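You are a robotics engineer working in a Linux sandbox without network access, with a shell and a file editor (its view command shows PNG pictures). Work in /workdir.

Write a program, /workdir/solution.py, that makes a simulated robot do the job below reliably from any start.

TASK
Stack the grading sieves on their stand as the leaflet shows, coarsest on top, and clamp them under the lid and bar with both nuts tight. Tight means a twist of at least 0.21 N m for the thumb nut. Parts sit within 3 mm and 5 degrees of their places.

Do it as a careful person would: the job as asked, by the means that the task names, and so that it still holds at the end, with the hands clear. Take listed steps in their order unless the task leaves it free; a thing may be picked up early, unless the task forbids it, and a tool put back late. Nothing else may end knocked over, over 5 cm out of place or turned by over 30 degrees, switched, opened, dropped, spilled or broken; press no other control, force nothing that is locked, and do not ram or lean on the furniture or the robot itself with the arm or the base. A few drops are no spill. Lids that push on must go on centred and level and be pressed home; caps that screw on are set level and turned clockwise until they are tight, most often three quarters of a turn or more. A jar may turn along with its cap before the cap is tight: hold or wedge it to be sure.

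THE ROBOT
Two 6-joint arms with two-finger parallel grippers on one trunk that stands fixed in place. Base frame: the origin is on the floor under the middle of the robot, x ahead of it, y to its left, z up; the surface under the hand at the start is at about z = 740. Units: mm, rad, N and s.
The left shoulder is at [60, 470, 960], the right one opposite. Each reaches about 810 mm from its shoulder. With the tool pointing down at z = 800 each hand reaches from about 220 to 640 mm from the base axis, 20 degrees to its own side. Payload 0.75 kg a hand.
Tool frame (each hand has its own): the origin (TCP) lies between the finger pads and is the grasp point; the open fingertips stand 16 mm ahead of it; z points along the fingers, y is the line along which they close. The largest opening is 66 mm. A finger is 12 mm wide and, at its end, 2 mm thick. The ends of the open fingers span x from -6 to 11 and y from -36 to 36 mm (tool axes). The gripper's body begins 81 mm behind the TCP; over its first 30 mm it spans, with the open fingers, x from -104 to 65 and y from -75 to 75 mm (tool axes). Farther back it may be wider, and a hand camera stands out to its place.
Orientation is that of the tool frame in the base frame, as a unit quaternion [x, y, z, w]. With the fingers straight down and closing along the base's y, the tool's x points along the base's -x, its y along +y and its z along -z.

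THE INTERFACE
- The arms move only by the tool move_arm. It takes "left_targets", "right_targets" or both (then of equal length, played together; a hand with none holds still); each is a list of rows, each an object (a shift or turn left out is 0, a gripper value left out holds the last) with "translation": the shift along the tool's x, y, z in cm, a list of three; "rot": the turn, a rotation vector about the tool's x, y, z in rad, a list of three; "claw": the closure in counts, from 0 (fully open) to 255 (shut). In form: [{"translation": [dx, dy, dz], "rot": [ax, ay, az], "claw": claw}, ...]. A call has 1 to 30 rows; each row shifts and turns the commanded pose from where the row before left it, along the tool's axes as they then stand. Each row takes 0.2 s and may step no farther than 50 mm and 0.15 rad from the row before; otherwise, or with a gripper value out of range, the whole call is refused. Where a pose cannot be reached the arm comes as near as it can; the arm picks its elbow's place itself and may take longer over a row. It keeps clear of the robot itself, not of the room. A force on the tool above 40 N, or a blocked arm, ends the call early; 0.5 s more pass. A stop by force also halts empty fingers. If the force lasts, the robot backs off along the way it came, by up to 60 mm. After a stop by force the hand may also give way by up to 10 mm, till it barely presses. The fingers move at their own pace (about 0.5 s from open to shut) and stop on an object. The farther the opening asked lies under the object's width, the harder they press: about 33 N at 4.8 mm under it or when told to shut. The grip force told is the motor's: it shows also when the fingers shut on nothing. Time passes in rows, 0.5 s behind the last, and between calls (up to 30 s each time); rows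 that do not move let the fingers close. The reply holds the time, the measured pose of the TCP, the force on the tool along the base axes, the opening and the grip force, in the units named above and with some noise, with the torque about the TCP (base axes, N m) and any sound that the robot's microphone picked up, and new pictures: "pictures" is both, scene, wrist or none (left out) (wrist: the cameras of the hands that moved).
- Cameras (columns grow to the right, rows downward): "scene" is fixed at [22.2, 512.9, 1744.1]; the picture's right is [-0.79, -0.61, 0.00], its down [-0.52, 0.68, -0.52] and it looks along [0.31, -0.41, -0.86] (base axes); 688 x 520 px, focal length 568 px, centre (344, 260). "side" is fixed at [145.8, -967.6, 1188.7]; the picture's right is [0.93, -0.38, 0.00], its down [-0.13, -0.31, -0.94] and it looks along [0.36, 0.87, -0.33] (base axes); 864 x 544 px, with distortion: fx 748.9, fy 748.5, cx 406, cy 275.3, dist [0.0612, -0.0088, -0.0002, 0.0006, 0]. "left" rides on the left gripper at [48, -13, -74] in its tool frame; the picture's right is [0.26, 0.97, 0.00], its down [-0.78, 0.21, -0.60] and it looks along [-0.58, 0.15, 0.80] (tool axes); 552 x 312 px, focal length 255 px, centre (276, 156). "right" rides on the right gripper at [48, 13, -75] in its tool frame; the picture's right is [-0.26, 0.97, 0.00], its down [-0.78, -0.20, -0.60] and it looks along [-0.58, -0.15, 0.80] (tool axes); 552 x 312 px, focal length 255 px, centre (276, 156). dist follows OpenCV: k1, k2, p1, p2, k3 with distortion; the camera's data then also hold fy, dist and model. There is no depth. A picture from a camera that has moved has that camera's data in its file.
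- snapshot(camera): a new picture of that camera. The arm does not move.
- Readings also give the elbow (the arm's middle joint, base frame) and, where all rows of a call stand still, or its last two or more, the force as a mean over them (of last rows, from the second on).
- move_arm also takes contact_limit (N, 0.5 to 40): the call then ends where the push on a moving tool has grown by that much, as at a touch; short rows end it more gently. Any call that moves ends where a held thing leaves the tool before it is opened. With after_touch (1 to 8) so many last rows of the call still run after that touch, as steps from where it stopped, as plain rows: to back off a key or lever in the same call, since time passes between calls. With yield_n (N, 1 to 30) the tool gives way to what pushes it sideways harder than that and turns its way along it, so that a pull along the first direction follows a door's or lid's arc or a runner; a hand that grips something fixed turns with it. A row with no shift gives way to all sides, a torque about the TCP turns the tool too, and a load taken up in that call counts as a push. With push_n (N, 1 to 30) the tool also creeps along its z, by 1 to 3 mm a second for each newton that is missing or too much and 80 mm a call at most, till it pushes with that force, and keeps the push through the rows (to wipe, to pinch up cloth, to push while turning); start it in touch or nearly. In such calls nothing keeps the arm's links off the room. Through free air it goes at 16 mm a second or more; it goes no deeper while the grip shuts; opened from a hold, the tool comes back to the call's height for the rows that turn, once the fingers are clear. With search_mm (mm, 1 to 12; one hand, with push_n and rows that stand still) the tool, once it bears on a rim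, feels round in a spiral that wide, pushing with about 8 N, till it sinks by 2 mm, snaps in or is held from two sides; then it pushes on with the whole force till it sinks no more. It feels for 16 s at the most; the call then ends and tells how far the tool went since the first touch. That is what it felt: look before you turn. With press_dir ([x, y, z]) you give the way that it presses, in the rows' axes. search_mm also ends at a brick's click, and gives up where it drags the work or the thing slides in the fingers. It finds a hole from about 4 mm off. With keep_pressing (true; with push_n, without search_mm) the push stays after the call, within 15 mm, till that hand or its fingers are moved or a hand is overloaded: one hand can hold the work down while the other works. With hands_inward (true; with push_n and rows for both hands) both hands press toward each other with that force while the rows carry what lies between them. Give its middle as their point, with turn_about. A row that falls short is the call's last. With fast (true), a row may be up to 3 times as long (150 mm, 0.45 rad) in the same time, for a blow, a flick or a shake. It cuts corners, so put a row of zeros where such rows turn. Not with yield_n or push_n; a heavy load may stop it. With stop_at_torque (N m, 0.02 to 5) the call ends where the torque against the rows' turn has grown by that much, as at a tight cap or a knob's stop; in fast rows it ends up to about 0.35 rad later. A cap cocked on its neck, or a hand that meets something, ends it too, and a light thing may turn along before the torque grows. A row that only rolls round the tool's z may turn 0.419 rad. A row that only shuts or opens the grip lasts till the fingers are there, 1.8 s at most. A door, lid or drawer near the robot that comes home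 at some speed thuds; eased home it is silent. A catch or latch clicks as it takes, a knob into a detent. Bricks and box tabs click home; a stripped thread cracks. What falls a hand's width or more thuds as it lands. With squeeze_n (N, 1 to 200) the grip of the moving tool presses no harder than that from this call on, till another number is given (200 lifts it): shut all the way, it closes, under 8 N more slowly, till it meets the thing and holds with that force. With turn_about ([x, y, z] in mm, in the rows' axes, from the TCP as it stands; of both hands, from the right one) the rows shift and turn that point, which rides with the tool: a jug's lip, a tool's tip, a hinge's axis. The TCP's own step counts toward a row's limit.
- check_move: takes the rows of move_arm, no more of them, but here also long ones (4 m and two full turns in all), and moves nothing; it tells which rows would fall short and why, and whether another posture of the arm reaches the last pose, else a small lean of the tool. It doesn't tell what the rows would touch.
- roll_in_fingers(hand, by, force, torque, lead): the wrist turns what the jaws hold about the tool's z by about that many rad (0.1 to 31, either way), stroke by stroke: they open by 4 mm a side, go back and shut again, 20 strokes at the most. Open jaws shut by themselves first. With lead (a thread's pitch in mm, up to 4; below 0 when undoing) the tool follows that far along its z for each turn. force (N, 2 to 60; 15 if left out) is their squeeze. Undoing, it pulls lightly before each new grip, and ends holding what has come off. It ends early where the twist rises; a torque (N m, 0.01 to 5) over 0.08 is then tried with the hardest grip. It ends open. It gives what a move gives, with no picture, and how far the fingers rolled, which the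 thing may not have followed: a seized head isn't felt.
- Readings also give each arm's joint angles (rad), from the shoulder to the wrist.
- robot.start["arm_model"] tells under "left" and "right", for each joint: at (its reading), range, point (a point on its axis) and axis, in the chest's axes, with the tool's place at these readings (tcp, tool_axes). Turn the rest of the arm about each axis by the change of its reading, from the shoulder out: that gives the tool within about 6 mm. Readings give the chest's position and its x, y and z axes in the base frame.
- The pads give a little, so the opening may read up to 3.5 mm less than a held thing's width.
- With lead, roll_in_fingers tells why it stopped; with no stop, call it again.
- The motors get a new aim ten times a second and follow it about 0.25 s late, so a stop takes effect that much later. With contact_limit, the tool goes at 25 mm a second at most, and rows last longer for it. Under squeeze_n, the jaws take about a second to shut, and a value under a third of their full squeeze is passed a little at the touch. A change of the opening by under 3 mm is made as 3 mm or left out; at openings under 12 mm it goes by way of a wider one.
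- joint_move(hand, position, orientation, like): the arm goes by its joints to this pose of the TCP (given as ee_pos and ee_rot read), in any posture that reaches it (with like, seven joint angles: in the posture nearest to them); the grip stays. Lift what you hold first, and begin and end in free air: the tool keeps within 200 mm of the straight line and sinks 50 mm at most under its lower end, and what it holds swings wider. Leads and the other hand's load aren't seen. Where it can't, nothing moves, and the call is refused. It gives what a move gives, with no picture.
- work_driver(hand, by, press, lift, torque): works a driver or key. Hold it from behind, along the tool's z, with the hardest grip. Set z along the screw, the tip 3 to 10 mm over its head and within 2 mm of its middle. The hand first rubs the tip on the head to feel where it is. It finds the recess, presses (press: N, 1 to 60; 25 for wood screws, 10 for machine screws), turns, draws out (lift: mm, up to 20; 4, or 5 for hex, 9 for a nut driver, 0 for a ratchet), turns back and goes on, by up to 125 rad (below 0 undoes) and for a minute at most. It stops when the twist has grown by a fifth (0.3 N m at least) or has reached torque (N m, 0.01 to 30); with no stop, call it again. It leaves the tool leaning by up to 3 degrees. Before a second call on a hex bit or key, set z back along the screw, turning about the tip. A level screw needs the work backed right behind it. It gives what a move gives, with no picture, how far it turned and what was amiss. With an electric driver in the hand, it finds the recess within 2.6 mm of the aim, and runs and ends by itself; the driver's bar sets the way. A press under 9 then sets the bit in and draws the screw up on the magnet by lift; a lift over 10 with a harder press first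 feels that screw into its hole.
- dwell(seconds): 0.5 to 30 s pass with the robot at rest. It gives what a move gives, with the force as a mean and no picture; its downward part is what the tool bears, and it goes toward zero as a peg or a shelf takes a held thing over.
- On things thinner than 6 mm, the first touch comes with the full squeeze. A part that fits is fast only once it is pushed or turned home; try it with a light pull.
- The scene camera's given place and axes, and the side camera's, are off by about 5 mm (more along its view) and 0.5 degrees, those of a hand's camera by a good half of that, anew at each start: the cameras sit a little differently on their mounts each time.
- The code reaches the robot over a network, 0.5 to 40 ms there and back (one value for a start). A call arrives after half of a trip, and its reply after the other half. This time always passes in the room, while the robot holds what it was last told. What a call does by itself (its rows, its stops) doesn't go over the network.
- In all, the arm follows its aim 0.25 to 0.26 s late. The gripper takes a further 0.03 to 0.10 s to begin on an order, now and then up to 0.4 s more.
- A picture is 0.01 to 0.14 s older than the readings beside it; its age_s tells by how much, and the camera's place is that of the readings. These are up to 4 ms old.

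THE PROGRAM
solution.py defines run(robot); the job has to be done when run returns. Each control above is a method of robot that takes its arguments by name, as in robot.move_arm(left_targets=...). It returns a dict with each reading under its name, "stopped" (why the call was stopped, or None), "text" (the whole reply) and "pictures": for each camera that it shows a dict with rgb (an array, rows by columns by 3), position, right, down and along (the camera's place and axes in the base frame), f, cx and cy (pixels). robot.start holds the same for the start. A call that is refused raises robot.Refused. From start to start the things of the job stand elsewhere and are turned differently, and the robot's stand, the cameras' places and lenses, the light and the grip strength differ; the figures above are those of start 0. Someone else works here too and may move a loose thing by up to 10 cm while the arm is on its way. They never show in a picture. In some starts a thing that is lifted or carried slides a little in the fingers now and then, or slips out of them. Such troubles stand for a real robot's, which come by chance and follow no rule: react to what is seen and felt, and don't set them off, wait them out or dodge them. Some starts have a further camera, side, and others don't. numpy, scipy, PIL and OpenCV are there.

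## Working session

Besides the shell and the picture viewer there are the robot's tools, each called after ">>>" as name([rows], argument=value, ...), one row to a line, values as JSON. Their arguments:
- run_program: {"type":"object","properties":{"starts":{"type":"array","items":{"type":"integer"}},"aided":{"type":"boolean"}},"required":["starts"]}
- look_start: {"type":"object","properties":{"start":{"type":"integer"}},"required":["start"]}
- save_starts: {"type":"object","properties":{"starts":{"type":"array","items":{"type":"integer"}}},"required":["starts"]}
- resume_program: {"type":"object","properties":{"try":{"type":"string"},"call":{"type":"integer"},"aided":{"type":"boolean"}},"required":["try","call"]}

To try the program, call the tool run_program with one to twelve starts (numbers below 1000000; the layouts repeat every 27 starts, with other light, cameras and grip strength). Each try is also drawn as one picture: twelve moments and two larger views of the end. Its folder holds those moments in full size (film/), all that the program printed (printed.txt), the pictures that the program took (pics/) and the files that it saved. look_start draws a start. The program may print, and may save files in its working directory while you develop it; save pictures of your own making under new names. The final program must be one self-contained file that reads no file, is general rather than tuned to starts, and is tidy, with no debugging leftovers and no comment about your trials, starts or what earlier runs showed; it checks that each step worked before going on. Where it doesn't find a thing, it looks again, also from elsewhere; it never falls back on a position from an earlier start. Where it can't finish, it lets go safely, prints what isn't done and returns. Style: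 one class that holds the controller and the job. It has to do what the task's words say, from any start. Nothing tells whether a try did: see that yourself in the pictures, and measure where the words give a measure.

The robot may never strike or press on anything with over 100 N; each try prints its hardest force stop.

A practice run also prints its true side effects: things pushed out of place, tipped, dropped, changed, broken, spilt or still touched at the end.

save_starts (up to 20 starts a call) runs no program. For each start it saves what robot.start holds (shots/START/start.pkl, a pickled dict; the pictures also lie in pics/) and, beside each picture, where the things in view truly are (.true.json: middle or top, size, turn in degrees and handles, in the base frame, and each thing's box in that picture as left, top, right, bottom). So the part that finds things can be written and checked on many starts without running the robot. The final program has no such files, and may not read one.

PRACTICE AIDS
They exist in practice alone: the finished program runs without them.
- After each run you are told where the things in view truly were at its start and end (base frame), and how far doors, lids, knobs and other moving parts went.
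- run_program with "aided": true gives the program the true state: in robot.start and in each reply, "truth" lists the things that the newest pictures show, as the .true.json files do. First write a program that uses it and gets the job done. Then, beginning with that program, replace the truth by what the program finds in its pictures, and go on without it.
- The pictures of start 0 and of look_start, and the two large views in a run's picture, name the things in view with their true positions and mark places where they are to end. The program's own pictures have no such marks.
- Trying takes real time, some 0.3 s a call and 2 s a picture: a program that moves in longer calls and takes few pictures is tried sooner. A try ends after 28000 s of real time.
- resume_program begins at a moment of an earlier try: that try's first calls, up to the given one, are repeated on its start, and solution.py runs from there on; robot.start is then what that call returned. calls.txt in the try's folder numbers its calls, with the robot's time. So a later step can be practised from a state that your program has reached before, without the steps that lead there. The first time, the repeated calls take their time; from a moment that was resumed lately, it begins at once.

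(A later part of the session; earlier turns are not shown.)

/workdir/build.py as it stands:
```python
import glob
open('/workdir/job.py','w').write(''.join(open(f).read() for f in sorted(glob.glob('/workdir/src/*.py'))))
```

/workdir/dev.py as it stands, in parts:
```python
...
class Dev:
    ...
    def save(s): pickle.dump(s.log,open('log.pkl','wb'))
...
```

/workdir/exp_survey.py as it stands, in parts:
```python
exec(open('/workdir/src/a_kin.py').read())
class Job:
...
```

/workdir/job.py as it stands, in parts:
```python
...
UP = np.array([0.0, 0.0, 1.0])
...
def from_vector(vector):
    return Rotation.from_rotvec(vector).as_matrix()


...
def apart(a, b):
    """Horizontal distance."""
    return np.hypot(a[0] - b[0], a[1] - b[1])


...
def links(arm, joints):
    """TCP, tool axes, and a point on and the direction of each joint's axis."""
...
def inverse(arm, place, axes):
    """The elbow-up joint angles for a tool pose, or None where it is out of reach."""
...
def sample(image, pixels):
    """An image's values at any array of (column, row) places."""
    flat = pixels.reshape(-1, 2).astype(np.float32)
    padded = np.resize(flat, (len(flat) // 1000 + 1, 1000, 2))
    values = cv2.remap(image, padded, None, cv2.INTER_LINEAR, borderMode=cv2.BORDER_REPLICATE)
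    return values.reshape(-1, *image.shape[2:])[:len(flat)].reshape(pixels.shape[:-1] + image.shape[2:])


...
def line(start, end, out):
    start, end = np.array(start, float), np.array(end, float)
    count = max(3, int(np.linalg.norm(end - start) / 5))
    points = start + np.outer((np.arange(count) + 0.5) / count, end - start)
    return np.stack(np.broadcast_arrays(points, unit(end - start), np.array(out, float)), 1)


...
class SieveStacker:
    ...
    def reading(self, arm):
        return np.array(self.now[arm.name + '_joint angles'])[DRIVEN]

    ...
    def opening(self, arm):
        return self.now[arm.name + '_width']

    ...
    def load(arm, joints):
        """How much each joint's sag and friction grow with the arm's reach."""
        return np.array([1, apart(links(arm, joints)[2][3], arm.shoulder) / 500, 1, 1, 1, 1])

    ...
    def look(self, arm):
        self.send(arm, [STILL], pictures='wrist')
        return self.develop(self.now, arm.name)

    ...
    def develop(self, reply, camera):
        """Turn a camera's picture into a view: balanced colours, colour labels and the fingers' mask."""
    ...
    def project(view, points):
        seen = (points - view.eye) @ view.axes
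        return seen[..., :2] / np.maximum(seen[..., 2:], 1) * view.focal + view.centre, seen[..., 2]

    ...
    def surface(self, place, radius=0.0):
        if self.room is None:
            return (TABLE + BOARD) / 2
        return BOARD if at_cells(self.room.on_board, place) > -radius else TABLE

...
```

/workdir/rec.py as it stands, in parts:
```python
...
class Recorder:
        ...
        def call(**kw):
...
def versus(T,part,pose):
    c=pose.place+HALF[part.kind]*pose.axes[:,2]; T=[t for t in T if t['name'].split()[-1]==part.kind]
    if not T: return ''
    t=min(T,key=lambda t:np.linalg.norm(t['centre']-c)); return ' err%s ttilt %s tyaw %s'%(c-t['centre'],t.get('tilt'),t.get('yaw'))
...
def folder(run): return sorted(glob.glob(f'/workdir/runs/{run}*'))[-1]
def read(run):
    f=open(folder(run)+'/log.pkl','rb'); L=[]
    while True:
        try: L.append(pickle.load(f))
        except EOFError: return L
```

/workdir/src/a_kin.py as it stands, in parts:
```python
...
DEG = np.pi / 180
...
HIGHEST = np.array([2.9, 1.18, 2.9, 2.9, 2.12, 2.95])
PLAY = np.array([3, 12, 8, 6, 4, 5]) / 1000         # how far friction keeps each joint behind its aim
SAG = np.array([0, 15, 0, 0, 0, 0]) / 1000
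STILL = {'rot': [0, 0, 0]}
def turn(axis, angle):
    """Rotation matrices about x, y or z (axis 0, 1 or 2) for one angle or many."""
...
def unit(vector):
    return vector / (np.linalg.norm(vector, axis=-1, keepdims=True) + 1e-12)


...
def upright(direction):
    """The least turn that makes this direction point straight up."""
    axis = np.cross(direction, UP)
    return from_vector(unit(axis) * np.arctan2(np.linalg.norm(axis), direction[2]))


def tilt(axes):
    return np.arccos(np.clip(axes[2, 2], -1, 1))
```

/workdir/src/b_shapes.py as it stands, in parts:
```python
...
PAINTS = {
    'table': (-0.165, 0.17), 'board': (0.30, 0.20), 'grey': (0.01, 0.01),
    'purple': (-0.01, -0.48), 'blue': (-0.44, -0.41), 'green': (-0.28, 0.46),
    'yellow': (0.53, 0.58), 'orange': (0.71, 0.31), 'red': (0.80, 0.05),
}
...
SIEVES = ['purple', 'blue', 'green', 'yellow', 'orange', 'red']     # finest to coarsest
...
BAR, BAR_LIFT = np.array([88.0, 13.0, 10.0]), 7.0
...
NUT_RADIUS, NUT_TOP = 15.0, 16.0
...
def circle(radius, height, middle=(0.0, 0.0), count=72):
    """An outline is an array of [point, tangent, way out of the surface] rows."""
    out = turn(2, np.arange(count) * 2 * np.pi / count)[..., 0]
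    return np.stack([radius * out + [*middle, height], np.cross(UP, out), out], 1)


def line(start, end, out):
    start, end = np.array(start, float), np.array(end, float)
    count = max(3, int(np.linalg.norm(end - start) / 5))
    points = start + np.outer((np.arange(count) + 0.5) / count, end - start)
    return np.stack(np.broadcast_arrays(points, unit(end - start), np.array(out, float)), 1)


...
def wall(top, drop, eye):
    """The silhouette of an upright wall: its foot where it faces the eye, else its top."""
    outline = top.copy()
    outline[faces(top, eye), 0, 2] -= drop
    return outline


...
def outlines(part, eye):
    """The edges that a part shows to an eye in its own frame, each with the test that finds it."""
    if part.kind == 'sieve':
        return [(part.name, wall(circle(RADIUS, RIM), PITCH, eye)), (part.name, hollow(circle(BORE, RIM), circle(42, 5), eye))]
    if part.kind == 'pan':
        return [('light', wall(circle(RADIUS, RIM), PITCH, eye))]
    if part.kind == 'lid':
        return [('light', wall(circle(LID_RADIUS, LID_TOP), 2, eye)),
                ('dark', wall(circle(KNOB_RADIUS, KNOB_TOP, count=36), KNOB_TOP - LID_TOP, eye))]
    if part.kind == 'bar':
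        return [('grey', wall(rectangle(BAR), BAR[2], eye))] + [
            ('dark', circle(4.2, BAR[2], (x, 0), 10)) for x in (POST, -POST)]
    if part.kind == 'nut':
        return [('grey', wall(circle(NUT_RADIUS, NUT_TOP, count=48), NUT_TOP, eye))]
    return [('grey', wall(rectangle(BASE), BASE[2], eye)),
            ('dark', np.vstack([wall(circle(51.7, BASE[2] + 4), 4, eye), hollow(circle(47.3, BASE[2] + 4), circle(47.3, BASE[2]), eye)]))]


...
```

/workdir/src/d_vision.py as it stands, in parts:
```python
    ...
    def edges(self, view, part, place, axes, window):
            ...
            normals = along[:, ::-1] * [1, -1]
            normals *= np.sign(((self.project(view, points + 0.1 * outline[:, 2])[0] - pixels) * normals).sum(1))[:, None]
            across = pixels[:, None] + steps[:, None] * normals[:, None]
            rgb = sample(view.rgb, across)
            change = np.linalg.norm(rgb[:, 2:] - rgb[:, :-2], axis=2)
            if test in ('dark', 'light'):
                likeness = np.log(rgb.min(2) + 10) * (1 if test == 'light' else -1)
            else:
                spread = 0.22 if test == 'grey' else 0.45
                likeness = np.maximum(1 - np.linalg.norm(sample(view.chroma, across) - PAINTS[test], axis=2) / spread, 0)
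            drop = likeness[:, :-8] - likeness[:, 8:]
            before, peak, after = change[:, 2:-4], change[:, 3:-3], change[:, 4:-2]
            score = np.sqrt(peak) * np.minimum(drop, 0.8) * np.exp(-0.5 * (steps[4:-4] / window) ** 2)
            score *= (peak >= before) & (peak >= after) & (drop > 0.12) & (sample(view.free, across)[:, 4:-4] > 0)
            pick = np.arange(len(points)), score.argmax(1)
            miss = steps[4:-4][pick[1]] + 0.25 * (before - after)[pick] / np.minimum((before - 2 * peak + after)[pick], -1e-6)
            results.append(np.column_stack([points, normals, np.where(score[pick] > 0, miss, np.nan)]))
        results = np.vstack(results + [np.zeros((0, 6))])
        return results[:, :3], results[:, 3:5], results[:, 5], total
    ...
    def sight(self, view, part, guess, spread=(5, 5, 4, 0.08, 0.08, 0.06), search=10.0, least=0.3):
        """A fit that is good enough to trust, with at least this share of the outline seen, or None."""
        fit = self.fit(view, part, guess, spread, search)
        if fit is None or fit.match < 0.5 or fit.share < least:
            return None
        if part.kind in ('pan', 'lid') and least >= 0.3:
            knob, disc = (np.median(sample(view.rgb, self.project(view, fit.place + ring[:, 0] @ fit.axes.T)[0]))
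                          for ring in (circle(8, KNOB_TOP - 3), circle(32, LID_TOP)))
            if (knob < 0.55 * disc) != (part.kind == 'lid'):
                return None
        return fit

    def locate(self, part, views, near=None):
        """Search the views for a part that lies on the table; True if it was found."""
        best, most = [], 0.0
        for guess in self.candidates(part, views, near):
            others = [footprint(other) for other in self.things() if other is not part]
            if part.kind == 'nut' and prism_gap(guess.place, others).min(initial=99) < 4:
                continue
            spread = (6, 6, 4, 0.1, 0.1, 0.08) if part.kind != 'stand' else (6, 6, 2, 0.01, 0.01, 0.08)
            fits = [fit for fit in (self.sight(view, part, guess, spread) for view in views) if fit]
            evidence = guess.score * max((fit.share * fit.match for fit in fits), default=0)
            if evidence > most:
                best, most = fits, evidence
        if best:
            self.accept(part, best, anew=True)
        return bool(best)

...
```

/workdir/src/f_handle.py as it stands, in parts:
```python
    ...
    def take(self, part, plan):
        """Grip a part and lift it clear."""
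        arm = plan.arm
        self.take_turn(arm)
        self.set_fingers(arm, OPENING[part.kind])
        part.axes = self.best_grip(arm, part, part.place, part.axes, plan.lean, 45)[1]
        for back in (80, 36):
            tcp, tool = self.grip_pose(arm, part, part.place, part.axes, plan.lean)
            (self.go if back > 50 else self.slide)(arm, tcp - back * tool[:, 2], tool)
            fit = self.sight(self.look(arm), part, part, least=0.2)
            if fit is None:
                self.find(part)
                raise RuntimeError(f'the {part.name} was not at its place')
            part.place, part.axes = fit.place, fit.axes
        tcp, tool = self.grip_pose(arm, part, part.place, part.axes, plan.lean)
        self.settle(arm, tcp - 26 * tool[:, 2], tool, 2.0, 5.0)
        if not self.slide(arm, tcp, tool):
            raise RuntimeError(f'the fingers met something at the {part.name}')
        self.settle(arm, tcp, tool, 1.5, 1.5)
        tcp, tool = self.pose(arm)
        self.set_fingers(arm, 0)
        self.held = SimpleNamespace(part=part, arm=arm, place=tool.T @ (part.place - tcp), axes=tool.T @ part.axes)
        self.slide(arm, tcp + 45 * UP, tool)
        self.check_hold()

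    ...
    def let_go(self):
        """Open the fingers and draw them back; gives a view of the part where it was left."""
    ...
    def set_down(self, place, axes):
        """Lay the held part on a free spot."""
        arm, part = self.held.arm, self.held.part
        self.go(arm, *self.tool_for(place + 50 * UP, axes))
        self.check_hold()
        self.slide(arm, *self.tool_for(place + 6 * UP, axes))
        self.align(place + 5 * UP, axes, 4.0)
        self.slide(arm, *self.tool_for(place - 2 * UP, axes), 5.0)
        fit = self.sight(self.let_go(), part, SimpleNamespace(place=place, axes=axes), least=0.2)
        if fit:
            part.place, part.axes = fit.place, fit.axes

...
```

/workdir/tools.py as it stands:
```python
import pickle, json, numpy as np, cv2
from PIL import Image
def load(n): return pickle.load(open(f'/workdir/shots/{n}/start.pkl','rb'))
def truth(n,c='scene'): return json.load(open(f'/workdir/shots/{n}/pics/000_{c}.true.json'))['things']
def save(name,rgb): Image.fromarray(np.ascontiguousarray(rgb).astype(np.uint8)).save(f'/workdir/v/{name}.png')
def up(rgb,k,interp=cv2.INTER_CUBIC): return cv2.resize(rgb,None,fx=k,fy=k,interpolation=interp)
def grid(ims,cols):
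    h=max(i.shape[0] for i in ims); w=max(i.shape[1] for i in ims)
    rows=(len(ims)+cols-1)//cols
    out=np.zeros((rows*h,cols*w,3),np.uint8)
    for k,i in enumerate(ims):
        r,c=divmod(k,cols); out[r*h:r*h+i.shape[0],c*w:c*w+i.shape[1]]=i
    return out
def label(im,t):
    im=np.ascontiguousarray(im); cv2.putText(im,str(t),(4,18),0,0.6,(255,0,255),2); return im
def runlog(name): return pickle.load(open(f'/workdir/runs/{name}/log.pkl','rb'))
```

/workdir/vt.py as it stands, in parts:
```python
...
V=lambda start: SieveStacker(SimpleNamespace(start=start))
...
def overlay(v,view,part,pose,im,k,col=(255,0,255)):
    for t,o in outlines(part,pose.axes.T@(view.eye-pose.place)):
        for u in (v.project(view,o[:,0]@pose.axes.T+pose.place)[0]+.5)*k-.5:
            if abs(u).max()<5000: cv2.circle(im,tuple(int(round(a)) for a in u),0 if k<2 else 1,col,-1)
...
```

```bash
cd /workdir && cut -c1-190 runs/015_start0/trace.txt; head -5 runs/015_start0/calls.txt; tail -2 runs/015_start0/calls.txt
```

```text
   0    0.0  survey 
  46   79.9  checkpoint survey
  46   79.9  draw_stand 
  46   79.9   shift yellow right
  46   79.9    take yellow plan(right lean 0 strain 0.0)
  47   99.1     set_fingers right 30.00 -> 30.00
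  48  103.5     travel right [390.  -19.7 845. ] miss [2.8 1.2 3.8]
  49  104.2     sight yellow [402.9 -66.4 740.4] d[-0.5  1.3  0.5] tilt 2.6 yaw 15.0 m0.74 s0.62 sd[0.1 0.1 0.3] err[0.4 2.1 0.9] ttilt 0 tyaw -35.0
  51  106.5     sight yellow [402.8 -66.5 739. ] d[-0.1 -0.1 -1.4] tilt 0.3 yaw 15.0 m0.71 s0.55 sd[0.1 0.1 0.2] err[-0.3  2.4 -0.5] ttilt 0 tyaw -35.0
  52  107.7     settle True 1 miss [-1.4 -0.5 -3.8] [-0.2  0.5 -0.2] F [1.  0.9 2.4]
  57  111.7     settle True 4 miss [-1.   0.   0.5] [ 0.6  0.4 -0.2] F [2.3 4.6 1.6]
  58  112.8     set_fingers right 0 -> 2.00
  60  115.0      sight yellow [399.2 -70.7 777.5] d[-1.3 -1.3  0.4] tilt 1.5 yaw 15.3 m0.67 s0.39 sd[0.1 0.2 0.3] err[-0.8  2.7 -1. ] ttilt 1 tyaw -38.0
  60  115.0     held [  2.9 -48.1  29.7] [0.2 0.2 0.2] w 2.0
  60  115.0    checkpoint take
  60  115.0    set_down [ 570. -305.  748.]
  61  119.9     travel right [ 554.5 -259.8  823.4] miss [3.2 1.3 4.4]
  62  120.6      sight yellow [ 566.5 -306.1  793.1] d[0.1 0.2 0.3] tilt 0.9 yaw 18.1 m0.72 s0.42 sd[0.1 0.1 0.3] err[-0.3  1.8  0.6] ttilt 1 tyaw -35.0
  62  120.6     held [  2.8 -47.9  29.4] [-0.2 -0.2  0.2] w 2.0
  65  123.7     settle True 2 miss [-2.1 -1.3 -1.9] [0.1 0.1 0. ] F [-11.7  -6.2   1.3]
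  66  125.2     let_go 
  67  126.3      set_fingers right 30.00 -> 30.00
  69  128.5     sight yellow [ 569.1 -305.5  748.2] d[-0.9 -0.5  0.2] tilt 0.6 yaw 17.9 m0.71 s0.53 sd[0.1 0.1 0.1] err[-1.1  1.6  0.7] ttilt 0 tyaw -35.0
  69  128.5   checkpoint shift
  69  128.5   shift second nut left
  69  128.5    take second nut plan(left lean 0 strain 0.4)
  70  131.8     travel right [ 299.  -404.3 1036.9] miss [ 2.5 -1.   3.1]
  72  133.7     set_fingers left 55.00 -> 55.20
  73  138.1     travel left [417.9  34.1 833.5] miss [3.7 0.3 6.8]
  74  138.8     sight second nut [428.4  38.1 739.8] d[-1.1 -2.2 -1.5] tilt 7.5 yaw 29.9 m0.56 s0.56 sd[0.6 0.6 1.5] err[-0.4 -0.6 -0.3] ttilt 0 tyaw -37.0
  76  141.1     sight second nut [429.3  37.4 738.4] d[ 0.9 -0.7 -1.4] tilt 15.2 yaw 29.5 m0.65 s0.65 sd[0.3 0.3 0.6] err[-0.1 -2.1 -1.9] ttilt 0 tyaw -37.0
  77  142.2     settle True 1 miss [ 0.6  0.7 -1.3] [ 0.1  0.4 -0. ] F [-9.8 15.   1.7]
  80  144.7     settle True 2 miss [-0.4 -1.1 -0.3] [ 0.2 -0.4 -0. ] F [-0.5 -2.  16.6]
  81  146.3     set_fingers left 0 -> 30.00
  83  149.1      sight second nut NONE
  83  149.1     held [ 0.8 -0.8 19.5] [-0.  -0.4 -0. ] w 30.0
  83  149.1    checkpoint take
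  83  149.1    set_down [390. 205. 748.]
  84  153.5     travel left [388.7 209.9 814.3] miss [ 2.2 -4.   3.2]
  85  154.2      sight second nut NONE
  85  154.2     held [ 0.8 -0.8 19.5] [-0.  -0.4 -0. ] w 30.0
  88  157.4     settle True 2 miss [-0.   2.  -0.9] [ 0.2 -0.2 -0. ] F [-6.5  5.6  1.6]
  89  158.8     let_go 
  90  161.1      set_fingers left 55.00 -> 55.20
  92  163.4     sight second nut NONE
  92  163.4   checkpoint shift
  92  163.4   shift first nut left
  92  163.4    take first nut plan(left lean 0 strain 0.4)
  93  164.6     set_fingers left 55.00 -> 55.20
  94  167.2     travel left [436.9 117.  836. ] miss [ 4.1 -1.3  4.3]
  95  167.9     sight first nut [442.5 108.2 739.3] d[-1.4 -0.1 -1.8] tilt 5.0 yaw -60.0 m0.60 s0.60 sd[0.6 0.6 1.7] err[-0.9  0.8 -0.7] ttilt 0 tyaw -97.0
  97  170.2     sight first nut [444.2 107.7 737.8] d[ 1.7 -0.5 -1.5] tilt 8.3 yaw -60.0 m0.62 s0.62 sd[0.4 0.4 0.7] err[ 0.5  0.6 -2.3] ttilt 0 tyaw -97.0
  99  171.8     settle True 2 miss [ 0.8 -0.9  1.4] [-0.5  0.1  0.6] F [ 6.4 -5.7 -6.1]
 104  175.9     settle True 4 miss [-0.1 -0.3  0.4] [-0.8 -0.5  0.2] F [ 4.4 -4.8 -4.5]
 105  177.9     set_fingers left 0 -> 30.40
 107  180.0      sight first nut [442.7 111.1 776.6] d[-0.   0.8 -2.9] tilt 8.3 yaw -60.0 m0.52 s0.29 sd[0.5 0.5 0.5] err[ 2.1  0.1 -4.5] ttilt 3 tyaw -96.0
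 107  180.0     held [ 0.5  0.1 22. ] [ 0.9 -1.7 -0.3] w 30.4
 107  180.0    checkpoint take
 107  180.0    set_down [525. 340. 748.]
 109  187.3     travel left [521.9 341.  817.6] miss [3.5 0.1 2.3]
 110  188.1      sight first nut NONE
 110  188.1     held [ 0.5  0.1 22. ] [ 0.9 -1.7 -0.3] w 30.4
 113  191.1     settle True 2 miss [-0.5  2.2 -0.6] [ 0.3 -0.2 -0.1] F [-9.7  2.3  2. ]
 114  192.4     let_go 
 115  194.3      set_fingers left 55.00 -> 55.20
 117  196.6     sight first nut NONE
 117  196.6   checkpoint shift
 117  196.6   see_stand right
 118  200.2    travel left [ 301.8  405.7 1037.8] miss [-0.3 -0.4  2.2]
 120  202.1    set_fingers right 66 -> 66.00
 121  204.8    travel right [ 410.  -117.4  924.7] miss [3.7 0.8 5.3]
 122  205.5    sight stand [567.3  36.5 736.5] d[ 2.8  2.4 -3.3] tilt 0.2 yaw 92.9 m0.83 s0.80 sd[0.4 0.3 0.5] err[ 3.7  4.4 -3. ] ttilt 0 tyaw -87.0
 122  205.5   pull right
 123  206.7    set_fingers right 52 -> 52.00
 124  209.4    travel right [524.6 -78.8 812.9] miss [0.7 4.5 5.1]
 125  210.3    settle True 1 miss [1.  1.9 0.2] [-0.  -0.1 -0.1] F [-6.5 -6.2  4.1]
 128  213.3    settle True 2 miss [-0.5 -1.1 -0. ] [-0.1  0.5 -0.8] F [-6.4 -6.7  5. ]
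 129  214.4    set_fingers right 0 -> 6.80
 133  222.3    settle False 3 miss [12.3 -6.5 -1.1] [ 0.  -0.2 -1.5] F [15.7  1.3  2.5]
 135  224.5    set_fingers right 52 -> 51.60
 136  226.4   checkpoint pull
 136  226.4   see_stand right
 137  227.5    set_fingers right 66 -> 65.60
 138  232.1    travel right [ 371.6 -108.8 1028.4] miss [0.7 2.  1.6]
 139  232.8    sight stand [442.2 -28.4 736.6] d[-2.4 -5.7 -3.4] tilt 0.1 yaw 30.7 m0.89 s0.89 sd[0.2 0.2 0.5] err[ 1.2  3.9 -2.9] ttilt 0 tyaw -150.0
 139  232.8   see_stand left
 140  235.5    travel right [ 300.9 -407.6 1039.6] miss [0.5 2.3 0.4]
 142  237.7    set_fingers left 66 -> 66.00
 143  240.7    travel left [356.8  73.  925.7] miss [7.4 0.2 4.3]
 144  241.4    sight stand [441.7 -31.8 737.9] d[-0.5 -3.4  1.3] tilt 0.2 yaw 29.3 m0.80 s0.68 sd[0.3 0.3 0.5] err[ 0.7  0.5 -1.6] ttilt 0 tyaw -150.0
 144  241.4   pull left
 145  242.6    set_fingers left 52 -> 52.00
 146  246.2    travel left [463.7  48.9 813.5] miss [-0.6 -2.   4.5]
 147  246.9    settle True 1 miss [ 1.9 -1.1  1.5] [ 0.4 -0.2 -0.5] F [-4.8  6.1  3.6]
 150  250.0    settle True 2 miss [0.7 1.  0. ] [-0.1  0.  -0.1] F [ 1.  -2.4 -6.1]
 151  251.4    set_fingers left 0 -> 8.80
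 154  257.8     STOPPED stopped in row 2 (left hand): the arm was blocked; the commanded pose is now the measured one
 154  259.0    settle False 2 miss [-16.1 -18.2  -0.4] [-0.  -0.4 -3.2] F [-3.5  1.2 -0.4]
 156  261.1    set_fingers left 52 -> 52.00
 157  263.0   checkpoint pull
 157  263.0   see_stand left
 158  264.2    set_fingers left 66 -> 66.00
 159  268.3    travel left [338.1 113.6 934.7] miss [ 1.  -1.7 -4.7]
 160  269.1    sight stand [405.5  23.3 738.2] d[-1.5 -1.5 -1.8] tilt 0.2 yaw 74.7 m0.82 s0.72 sd[0.2 0.2 0.4] err[ 0.8  0.1 -1.3] ttilt 0 tyaw -105.0
 160  269.1  checkpoint draw_stand
1 3.6 s move_arm
2 5.7 s move_arm
3 6.5 s joint_move
4 8.2 s move_arm
5 8.9 s move_arm
159 268.3 s move_arm
160 269.1 s move_arm
```

View /workdir/runs/015_start0/film.png

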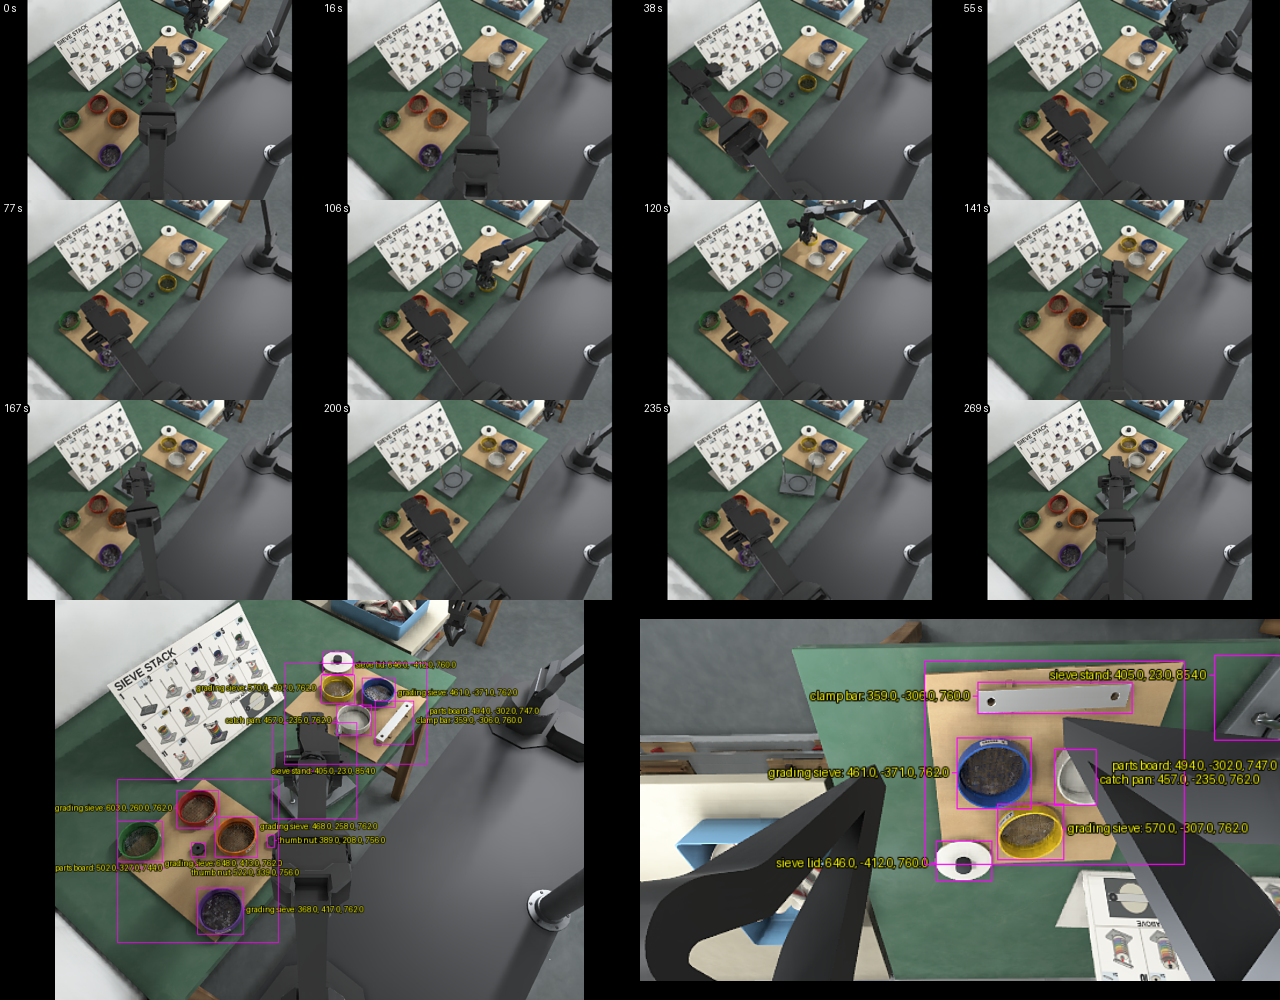

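```bash
cd /workdir && cat > sv.py <<'EOF'
"show sights: python sv.py run zoom half call[:name] ...   cyan = guess, magenta = result"
from vt import *
import pickle, zlib
def sights(run):
    f=open(rec.folder(run)+'/sights.pkl','rb'); S=[]
    while True:
        try: S.append(pickle.load(f))
        except EOFError: return S
def first_call(run): return int(open(rec.folder(run)+'/trace.txt').readline().split()[0])
def kindpart(name,kind): return SimpleNamespace(name=name,kind=kind)
def rebuild(run,L,s,v=None):
    n,name,kind,eye,axes,free,guess,res=s
    i=n-first_call(run)
    while not L[i][2].get('pictures'): i-=1
    cam=min(L[i][2]['pictures'],key=lambda c:np.linalg.norm(L[i][2]['pictures'][c]['position']-eye))
    if v is None:
        v=V(L[0][2] if 'left' in L[0][2]['pictures'] and 'right' in L[0][2]['pictures'] else tools.load(0))
    if 'left_width' in L[i][2]: v.now=L[i][2]
    w=v.develop(L[i][2],cam); w.eye,w.axes=eye,axes; w.free=np.frombuffer(zlib.decompress(free),'u1').reshape(w.free.shape); w.truth=L[i][2].get('truth',[]); w.raw=L[i][2]['pictures'][cam]['rgb']
    return v,w
def show(v,w,part,poses,k,half,text='',gain=1.0):
    im=np.clip(up(w.raw,k)*gain,0,255).astype('u1'); c,_=cv2.findContours(up(w.free,k,cv2.INTER_NEAREST),cv2.RETR_LIST,cv2.CHAIN_APPROX_NONE); cv2.drawContours(im,c,-1,(255,255,0),1)
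    for p,col in zip(poses,[(0,255,255),(255,0,255),(0,255,0)]):
        if p is not None: overlay(v,w,part,SimpleNamespace(place=p[0],axes=p[1]),im,k,col)
    if half:
        u=v.project(w,poses[0][0]+8*UP)[0]; u=np.clip(u,half,np.array([552,312])-half).astype(int); im=im[(u[1]-half)*k:(u[1]+half)*k,(u[0]-half)*k:(u[0]+half)*k]
    return label(im.copy(),text)
if __name__=='__main__':
    run,k,half=sys.argv[1],int(sys.argv[2]),int(sys.argv[3]); L=rec.read(run); S=sights(run); ims=[]
    import os
    for a in sys.argv[4:]:
        n,_,name=a.partition(':')
        for s in S:
            if s[0]==int(n) and name in s[1]:
                v,w=rebuild(run,L,s); ims.append(show(v,w,kindpart(*s[1:3]),s[6:8],k,half,f'{n} {s[1]}',float(os.environ.get('GAIN',1))))
    save('a',grid(ims,max(1,min(len(ims),1700//ims[0].shape[1]))))
EOF
GAIN=2 python sv.py 015 4 50 74 76 83 85 92 97 107 117
```

```text
(no output)
```

View /workdir/v/a.png

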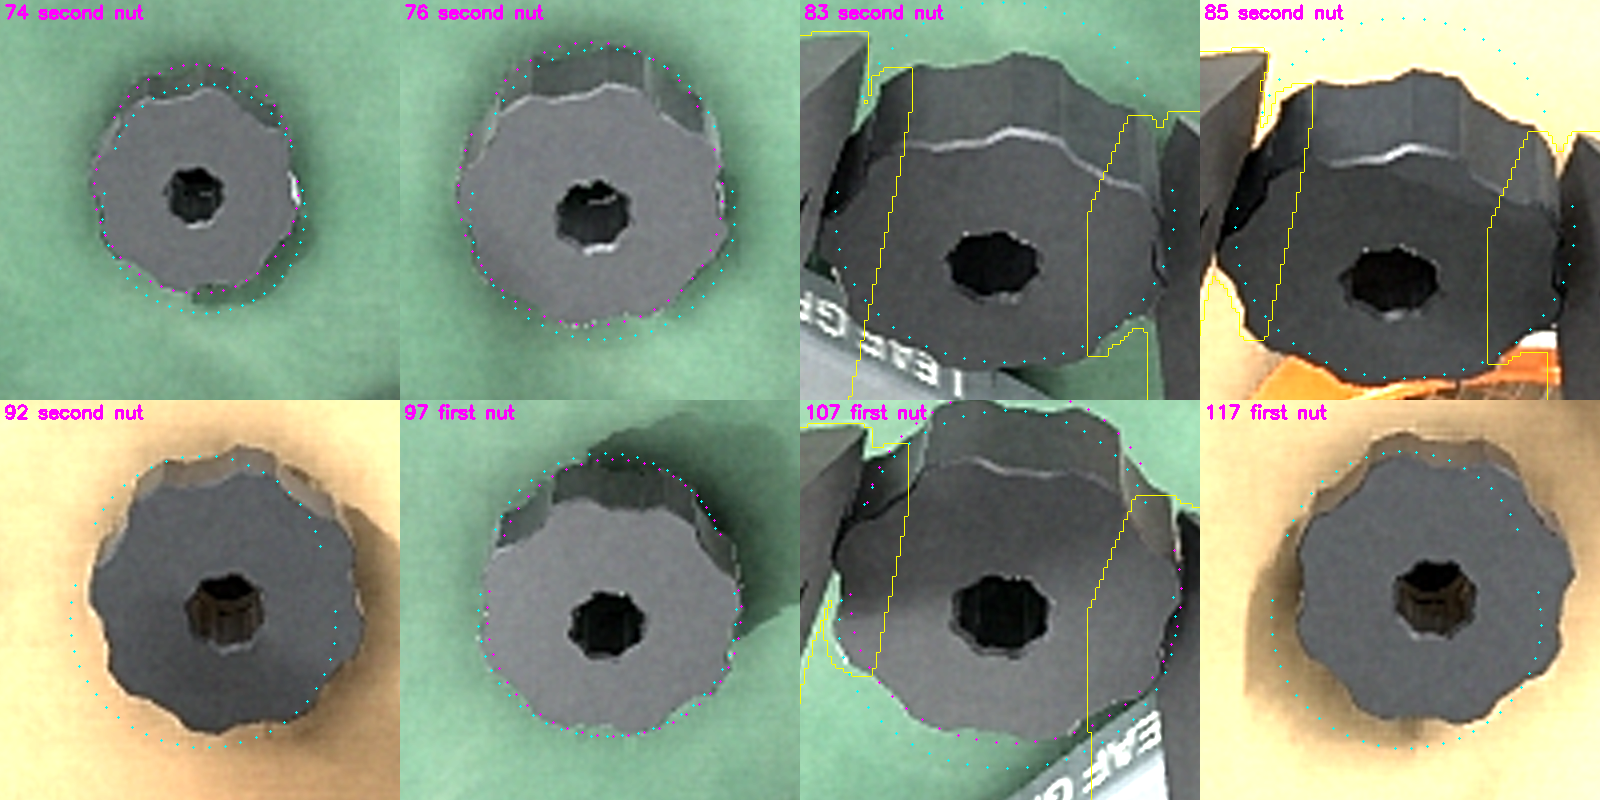

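```bash
cd /workdir && cat > t13.py <<'EOF'
from vt import *
np.set_printoptions(precision=1)
D=[]
for run in sys.argv[1:]:
    L=rec.read(run); v=V(tools.load(0)); st={}
    for n,k,r in L[1:]:
        if isinstance(r,str): continue
        if n=='joint_move':
            a=[a for a in v.arms if a.name==k['hand']][0]; p,R=np.array(k['position']),Rotation.from_quat(k['orientation']).as_matrix(); st[a.name]=[p,R,inverse(a,p,R),np.zeros(6)]
        if n!='move_arm': continue
        for a in v.arms:
            rows=k.get(a.name+'_targets')
            if not rows or a.name not in st: continue
            p,R,q,run_=st[a.name]; q0=q
            if r['stopped']: del st[a.name]; continue
            for row in rows:
                p=p+R@np.array(row.get('translation',[0,0,0]))*10; R=R@from_vector(row.get('rot',[0,0,0])); qn=inverse(a,p,R)
                if qn is None: continue
                run_=np.clip(run_+qn-q,-.04,.04); q=qn
            st[a.name]=[p,R,q,run_]; v.now=r
            if abs(q-q0).max()>.05 and v.opening(a)>20 and abs(q[4])>.3:
                t,tool,piv,ax=links(a,q); D.append(np.r_[a.sign,(v.reading(a)-q)*1000,run_,apart(piv[3],a.shoulder)/500,apart(t,a.shoulder)/500,apart(piv[3],piv[2])/300,q[5],np.arccos(-tool[2,2])])
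D=np.array(D); print(len(D))
for j in range(6):
    for s in (1,-1):
      for sg in (-1,1):
        m=(D[:,7+j]*s>.03)&(D[:,0]==sg)
        if m.sum()<3: continue
        y=D[m,1+j]; X=np.c_[np.ones(m.sum()),D[m,13]-1]; c=np.linalg.lstsq(X,y,rcond=None)[0]
        print('joint',j,'sense',s,'arm',sg,'n',m.sum(),'mean %.1f sd %.1f'%(y.mean(),y.std()),'fit at500,slope',c,'res %.1f'%(y-X@c).std())
EOF
python t13.py 015
python - <<'EOF'
import sys; sys.path.insert(0,'/workdir')
from sv import *
L=rec.read('015'); S=sights('015'); ims=[]
for s in S:
    if s[0] in (76,92,97,117):
        v,w=rebuild('015',L,s); t=min([t for t in w.truth if 'nut' in t['name']],key=lambda t:apart(t['centre'],s[6][0]))
        x,y=np.mgrid[-22:22.01:.1,-22:22.01:.1]; P=np.dstack([x,y,0*x])+[s[6][0][0],s[6][0][1],t['centre'][2]+8]
        im=np.clip(sample(w.raw.astype('f4'),v.project(w,P)[0])*2,0,255).astype('u1').copy()
        for k in range(20,440,50): cv2.line(im,(k,0),(k,439),(255,0,0),1); cv2.line(im,(0,k),(439,k),(255,0,0),1)
        ims.append(im)
save('a',grid(ims,4))
EOF
```

```text
54
joint 0 sense 1 arm -1 n 12 mean -1.5 sd 3.1 fit at500,slope [-1.2  6.6] res 2.9
joint 0 sense 1 arm 1 n 7 mean 1.1 sd 1.8 fit at500,slope [ 0.6 -4.5] res 1.5
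joint 0 sense -1 arm -1 n 16 mean -0.7 sd 2.1 fit at500,slope [-0.6  1. ] res 2.1
joint 0 sense -1 arm 1 n 12 mean 1.2 sd 3.6 fit at500,slope [1.7 2.5] res 3.6
joint 1 sense 1 arm -1 n 22 mean 6.4 sd 4.8 fit at500,slope [6.6 4.8] res 4.7
joint 1 sense 1 arm 1 n 14 mean 6.4 sd 4.7 fit at500,slope [ 7.1 11. ] res 4.4
joint 1 sense -1 arm -1 n 9 mean 28.5 sd 7.9 fit at500,slope [35.2 32.3] res 2.5
joint 1 sense -1 arm 1 n 7 mean 26.8 sd 8.7 fit at500,slope [36.4 30.4] res 5.6
joint 2 sense 1 arm -1 n 7 mean -5.7 sd 3.2 fit at500,slope [-6.3 -2.6] res 3.1
joint 2 sense 1 arm 1 n 11 mean -2.0 sd 7.8 fit at500,slope [ 1.  16.8] res 6.5
joint 2 sense -1 arm -1 n 14 mean 13.4 sd 7.6 fit at500,slope [13.4 -0.3] res 7.6
joint 2 sense -1 arm 1 n 9 mean 9.9 sd 8.1 fit at500,slope [ 8.9 -9.4] res 8.0
joint 3 sense 1 arm -1 n 13 mean -2.0 sd 2.2 fit at500,slope [-1.5  3.9] res 2.1
joint 3 sense 1 arm 1 n 6 mean -3.8 sd 2.7 fit at500,slope [-3.2  5.7] res 2.4
joint 3 sense -1 arm -1 n 7 mean 5.9 sd 1.7 fit at500,slope [6.  1.8] res 1.7
joint 3 sense -1 arm 1 n 6 mean 5.0 sd 5.7 fit at500,slope [5.1 0.9] res 5.7
joint 4 sense 1 arm -1 n 14 mean -0.1 sd 4.5 fit at500,slope [0.2 2. ] res 4.5
joint 4 sense 1 arm 1 n 7 mean 0.2 sd 4.7 fit at500,slope [1.2 5.7] res 4.5
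joint 4 sense -1 arm -1 n 13 mean 5.7 sd 5.2 fit at500,slope [ 5.1 -7.5] res 5.1
joint 4 sense -1 arm 1 n 12 mean 5.5 sd 5.9 fit at500,slope [  3.5 -15. ] res 4.8
joint 5 sense 1 arm -1 n 12 mean -6.2 sd 2.9 fit at500,slope [-6.4 -2.1] res 2.8
joint 5 sense 1 arm 1 n 10 mean -6.6 sd 5.3 fit at500,slope [-6.4  1.1] res 5.3
joint 5 sense -1 arm -1 n 10 mean 0.4 sd 4.8 fit at500,slope [-0.3 -5. ] res 4.7
joint 5 sense -1 arm 1 n 6 mean 4.9 sd 1.9 fit at500,slope [ 4.7 -1.2] res 1.9
```

View /workdir/v/a.png

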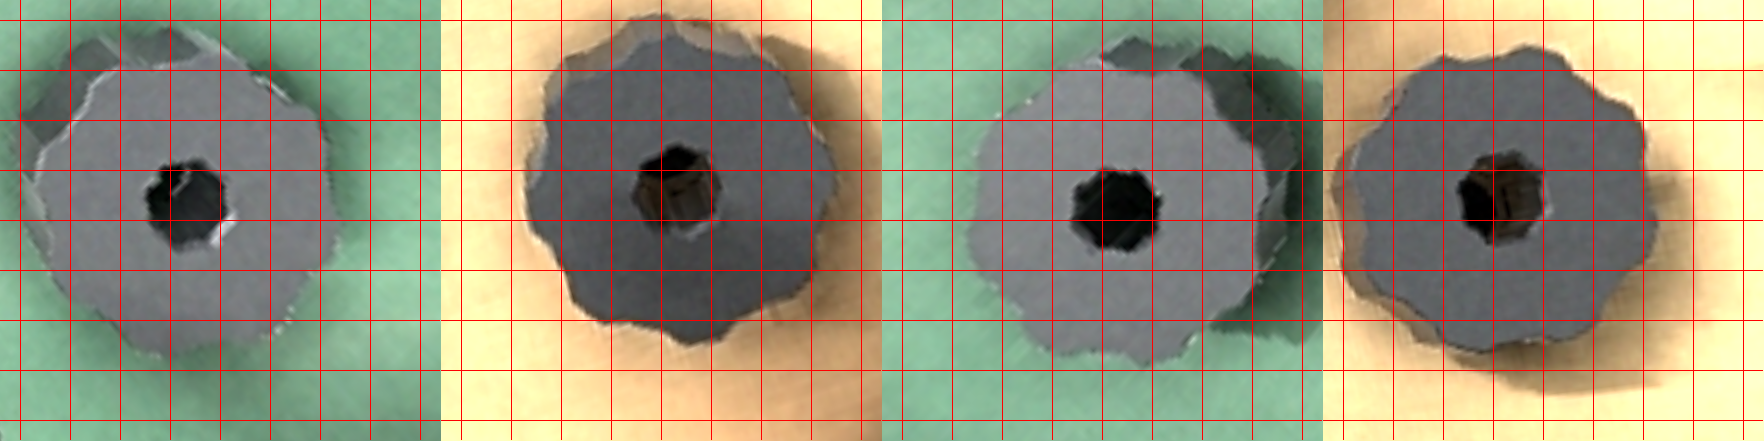

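```bash
cd /workdir && python - <<'EOF'
def sub(p,*pairs):
    p='/workdir/src/'+p; s=open(p).read()
    for a,b in zip(pairs[::2],pairs[1::2]):
        assert s.count(a)==1,(a,s.count(a)); s=s.replace(a,b)
    open(p,'w').write(s)
open('/workdir/ed.py','w').write('''def sub(p,*pairs):
    p='/workdir/src/'+p; s=open(p).read()
    for a,b in zip(pairs[::2],pairs[1::2]):
        assert s.count(a)==1,(a,s.count(a)); s=s.replace(a,b)
    open(p,'w').write(s)
def between(p,a,b,new):
    p='/workdir/src/'+p; s=open(p).read(); assert s.count(a)==1,(a,s.count(a)); i=s.index(a); j=s.index(b,i+1) if b else len(s)
    open(p,'w').write(s[:i]+new+s[j:])
''')
sub('a_kin.py',"PLAY = np.array([3, 12, 8, 6, 4, 5]) / 1000 ","PLAY = np.array([2, 14, 8, 4, 3, 4]) / 1000 ","SAG = np.array([0, 15, 0, 0, 0, 0]) / 1000","SAG = np.array([0, 21, 4, 1.5, 3, -2]) / 1000       # and how far the arm's weight does")
sub('b_shapes.py',"        return [('grey', wall(circle(NUT_RADIUS, NUT_TOP, count=48), NUT_TOP, eye))]","        return [('black', wall(lobes(), NUT_TOP, eye)), ('dark', circle(4.3, NUT_TOP, count=24))]",
"def line(start, end, out):",'''def lobes():
    """The outline of a thumb nut's top."""
    angles = np.arange(64) * np.pi / 32
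    points = (14.75 + 0.65 * np.cos(8 * angles))[:, None] * turn(2, angles)[..., 0] + NUT_TOP * UP
    along = unit(np.roll(points, -1, 0) - np.roll(points, 1, 0))
    return np.stack([points, along, np.cross(along, UP)], 1)


def line(start, end, out):''')
sub('d_vision.py','''                spread = 0.22 if test == 'grey' else 0.45
                likeness = np.maximum(1 - np.linalg.norm(sample(view.chroma, across) - PAINTS[test], axis=2) / spread, 0)
''','''                paint, spread = (PAINTS[test], 0.45) if test in SIEVES else (PAINTS['grey'], 0.22)
                likeness = np.maximum(1 - np.linalg.norm(sample(view.chroma, across) - paint, axis=2) / spread, 0)
                if test == 'black':
                    likeness = 0.6 * likeness - np.log(rgb.max(2) + 10)
''',
'''        fit = self.fit(view, part, guess, spread, search)
        if fit is None or fit.match < 0.5 or fit.share < least:
            return None
''','''        spins = turn(2, np.array([0, 15, 30] if part.kind == 'nut' else [0]) * DEG)
        fits = [self.fit(view, part, SimpleNamespace(place=guess.place, axes=guess.axes @ spin), spread, search) for spin in spins]
        fit = max(filter(None, fits), key=lambda fit: fit.share, default=None)
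        if fit is None or fit.match < 0.5 or fit.share < least:
            return None
''',
'''    def locate(self, part, views, near=None):''','''    def sight_lying(self, view, part, guess, least=0.2):
        """A fit of a part on the table: lying flat, unless it clearly does not."""
        place = guess.place * [1, 1, 0] + (self.surface(guess.place) + (BAR_LIFT if part.kind == 'bar' else 0)) * UP
        flat = SimpleNamespace(place=place, axes=upright(guess.axes[:, 2]) @ guess.axes)
        fits = [self.sight(view, part, flat, (5, 5, 2, 0.004, 0.004, 0.1), least=least),
                self.sight(view, part, guess, (5, 5, 4, 0.15, 0.15, 0.1), least=least)]
        return max(filter(None, fits), key=lambda fit: fit.share * (1.12 if fit is fits[0] else 1), default=None)

    def locate(self, part, views, near=None):''')
sub('f_handle.py',"fit = self.sight(self.look(arm), part, part, least=0.2)","fit = self.sight_lying(self.look(arm), part, part)",
"fit = self.sight(self.let_go(), part, SimpleNamespace(place=place, axes=axes), least=0.2)","fit = self.sight_lying(self.let_go(), part, part)")
EOF
cat > t14.py <<'EOF'
"refit logged sights with the present code: run zoom half calls"
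from sv import *
import os
run,k,half=sys.argv[1],int(sys.argv[2]),int(sys.argv[3]); L=rec.read(run); S=sights(run); ims=[]
for a in sys.argv[4:]:
    n,_,name=a.partition(':')
    for s in [s for s in S if s[0]==int(n) and name in s[1]][:1]:
        v,w=rebuild(run,L,s); part=kindpart(*s[1:3]); g=SimpleNamespace(place=s[6][0],axes=upright(s[6][1][:,2])@s[6][1])
        f=v.fit(w,part,g,(3,3,3,.08,.08,.1),6) and v.sight(w,part,g,eval(os.environ.get('SP','(3,3,3,.08,.08,.1)')),6,least=.1)
        print(n,'NONE' if not f else '%s tilt %.1f m%.2f s%.2f sd%s'%(f.place,tilt(f.axes)/DEG,f.match,f.share,np.sqrt(np.diag(f.doubt))*[1,1,1,57,57,57])+rec.versus(w.truth,part,f))
        ims.append(show(v,w,part,[(g.place,g.axes),f and (f.place,f.axes)],k,half,n,float(os.environ.get('GAIN',1))))
save('a',grid(ims,max(1,min(len(ims),1700//ims[0].shape[1]))))
EOF
GAIN=1.5 python t14.py 015 4 50 74 76 83 85 92 97 107 117
```

```text
74 [428.9  38.  738.3] tilt 5.6 m0.90 s0.90 sd[0.3 0.3 0.8 0.9 0.9 1.3] err[ 0.2 -0.5 -1.7] ttilt 0 tyaw -37.0
76 [429.7  37.6 736. ] tilt 5.8 m0.73 s0.73 sd[0.2 0.2 0.6 0.9 0.9 1.5] err[ 1.1 -1.  -4.1] ttilt 0 tyaw -37.0
83 [436.2  42.6 779.8] tilt 8.7 m0.77 s0.53 sd[0.3 0.3 0.4 1.  0.9 1.7] err[ 5.6  3.5 -8.3] ttilt 4 tyaw -35.0
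85 [394.7 209.7 788.3] tilt 6.4 m0.70 s0.48 sd[0.3 0.2 0.5 1.2 0.9 1.7] err[ 4.5 -0.  -9.7] ttilt 15 tyaw -60.0
92 [388.3 207.8 747.1] tilt 5.1 m0.83 s0.83 sd[0.2 0.1 0.5 0.9 0.8 1.1] err[-1.2 -0.7 -0.9] ttilt 0 tyaw -60.0
97 [441.8 110.5 740.9] tilt 3.0 m0.80 s0.80 sd[0.2 0.2 0.4 0.9 1.  1.2] err[-1.6  2.2  0.9] ttilt 0 tyaw -97.0
107 [443.  110.8 775.6] tilt 6.0 m0.77 s0.55 sd[0.2 0.2 0.3 0.7 0.8 1.4] err[ 2.2 -1.  -5.4] ttilt 3 tyaw -96.0
117 [522.7 337.4 748.2] tilt 5.8 m0.91 s0.91 sd[0.1 0.2 0.4 0.7 0.8 0.9] err[ 0.8 -2.4  0.1] ttilt 0 tyaw 53.0
```

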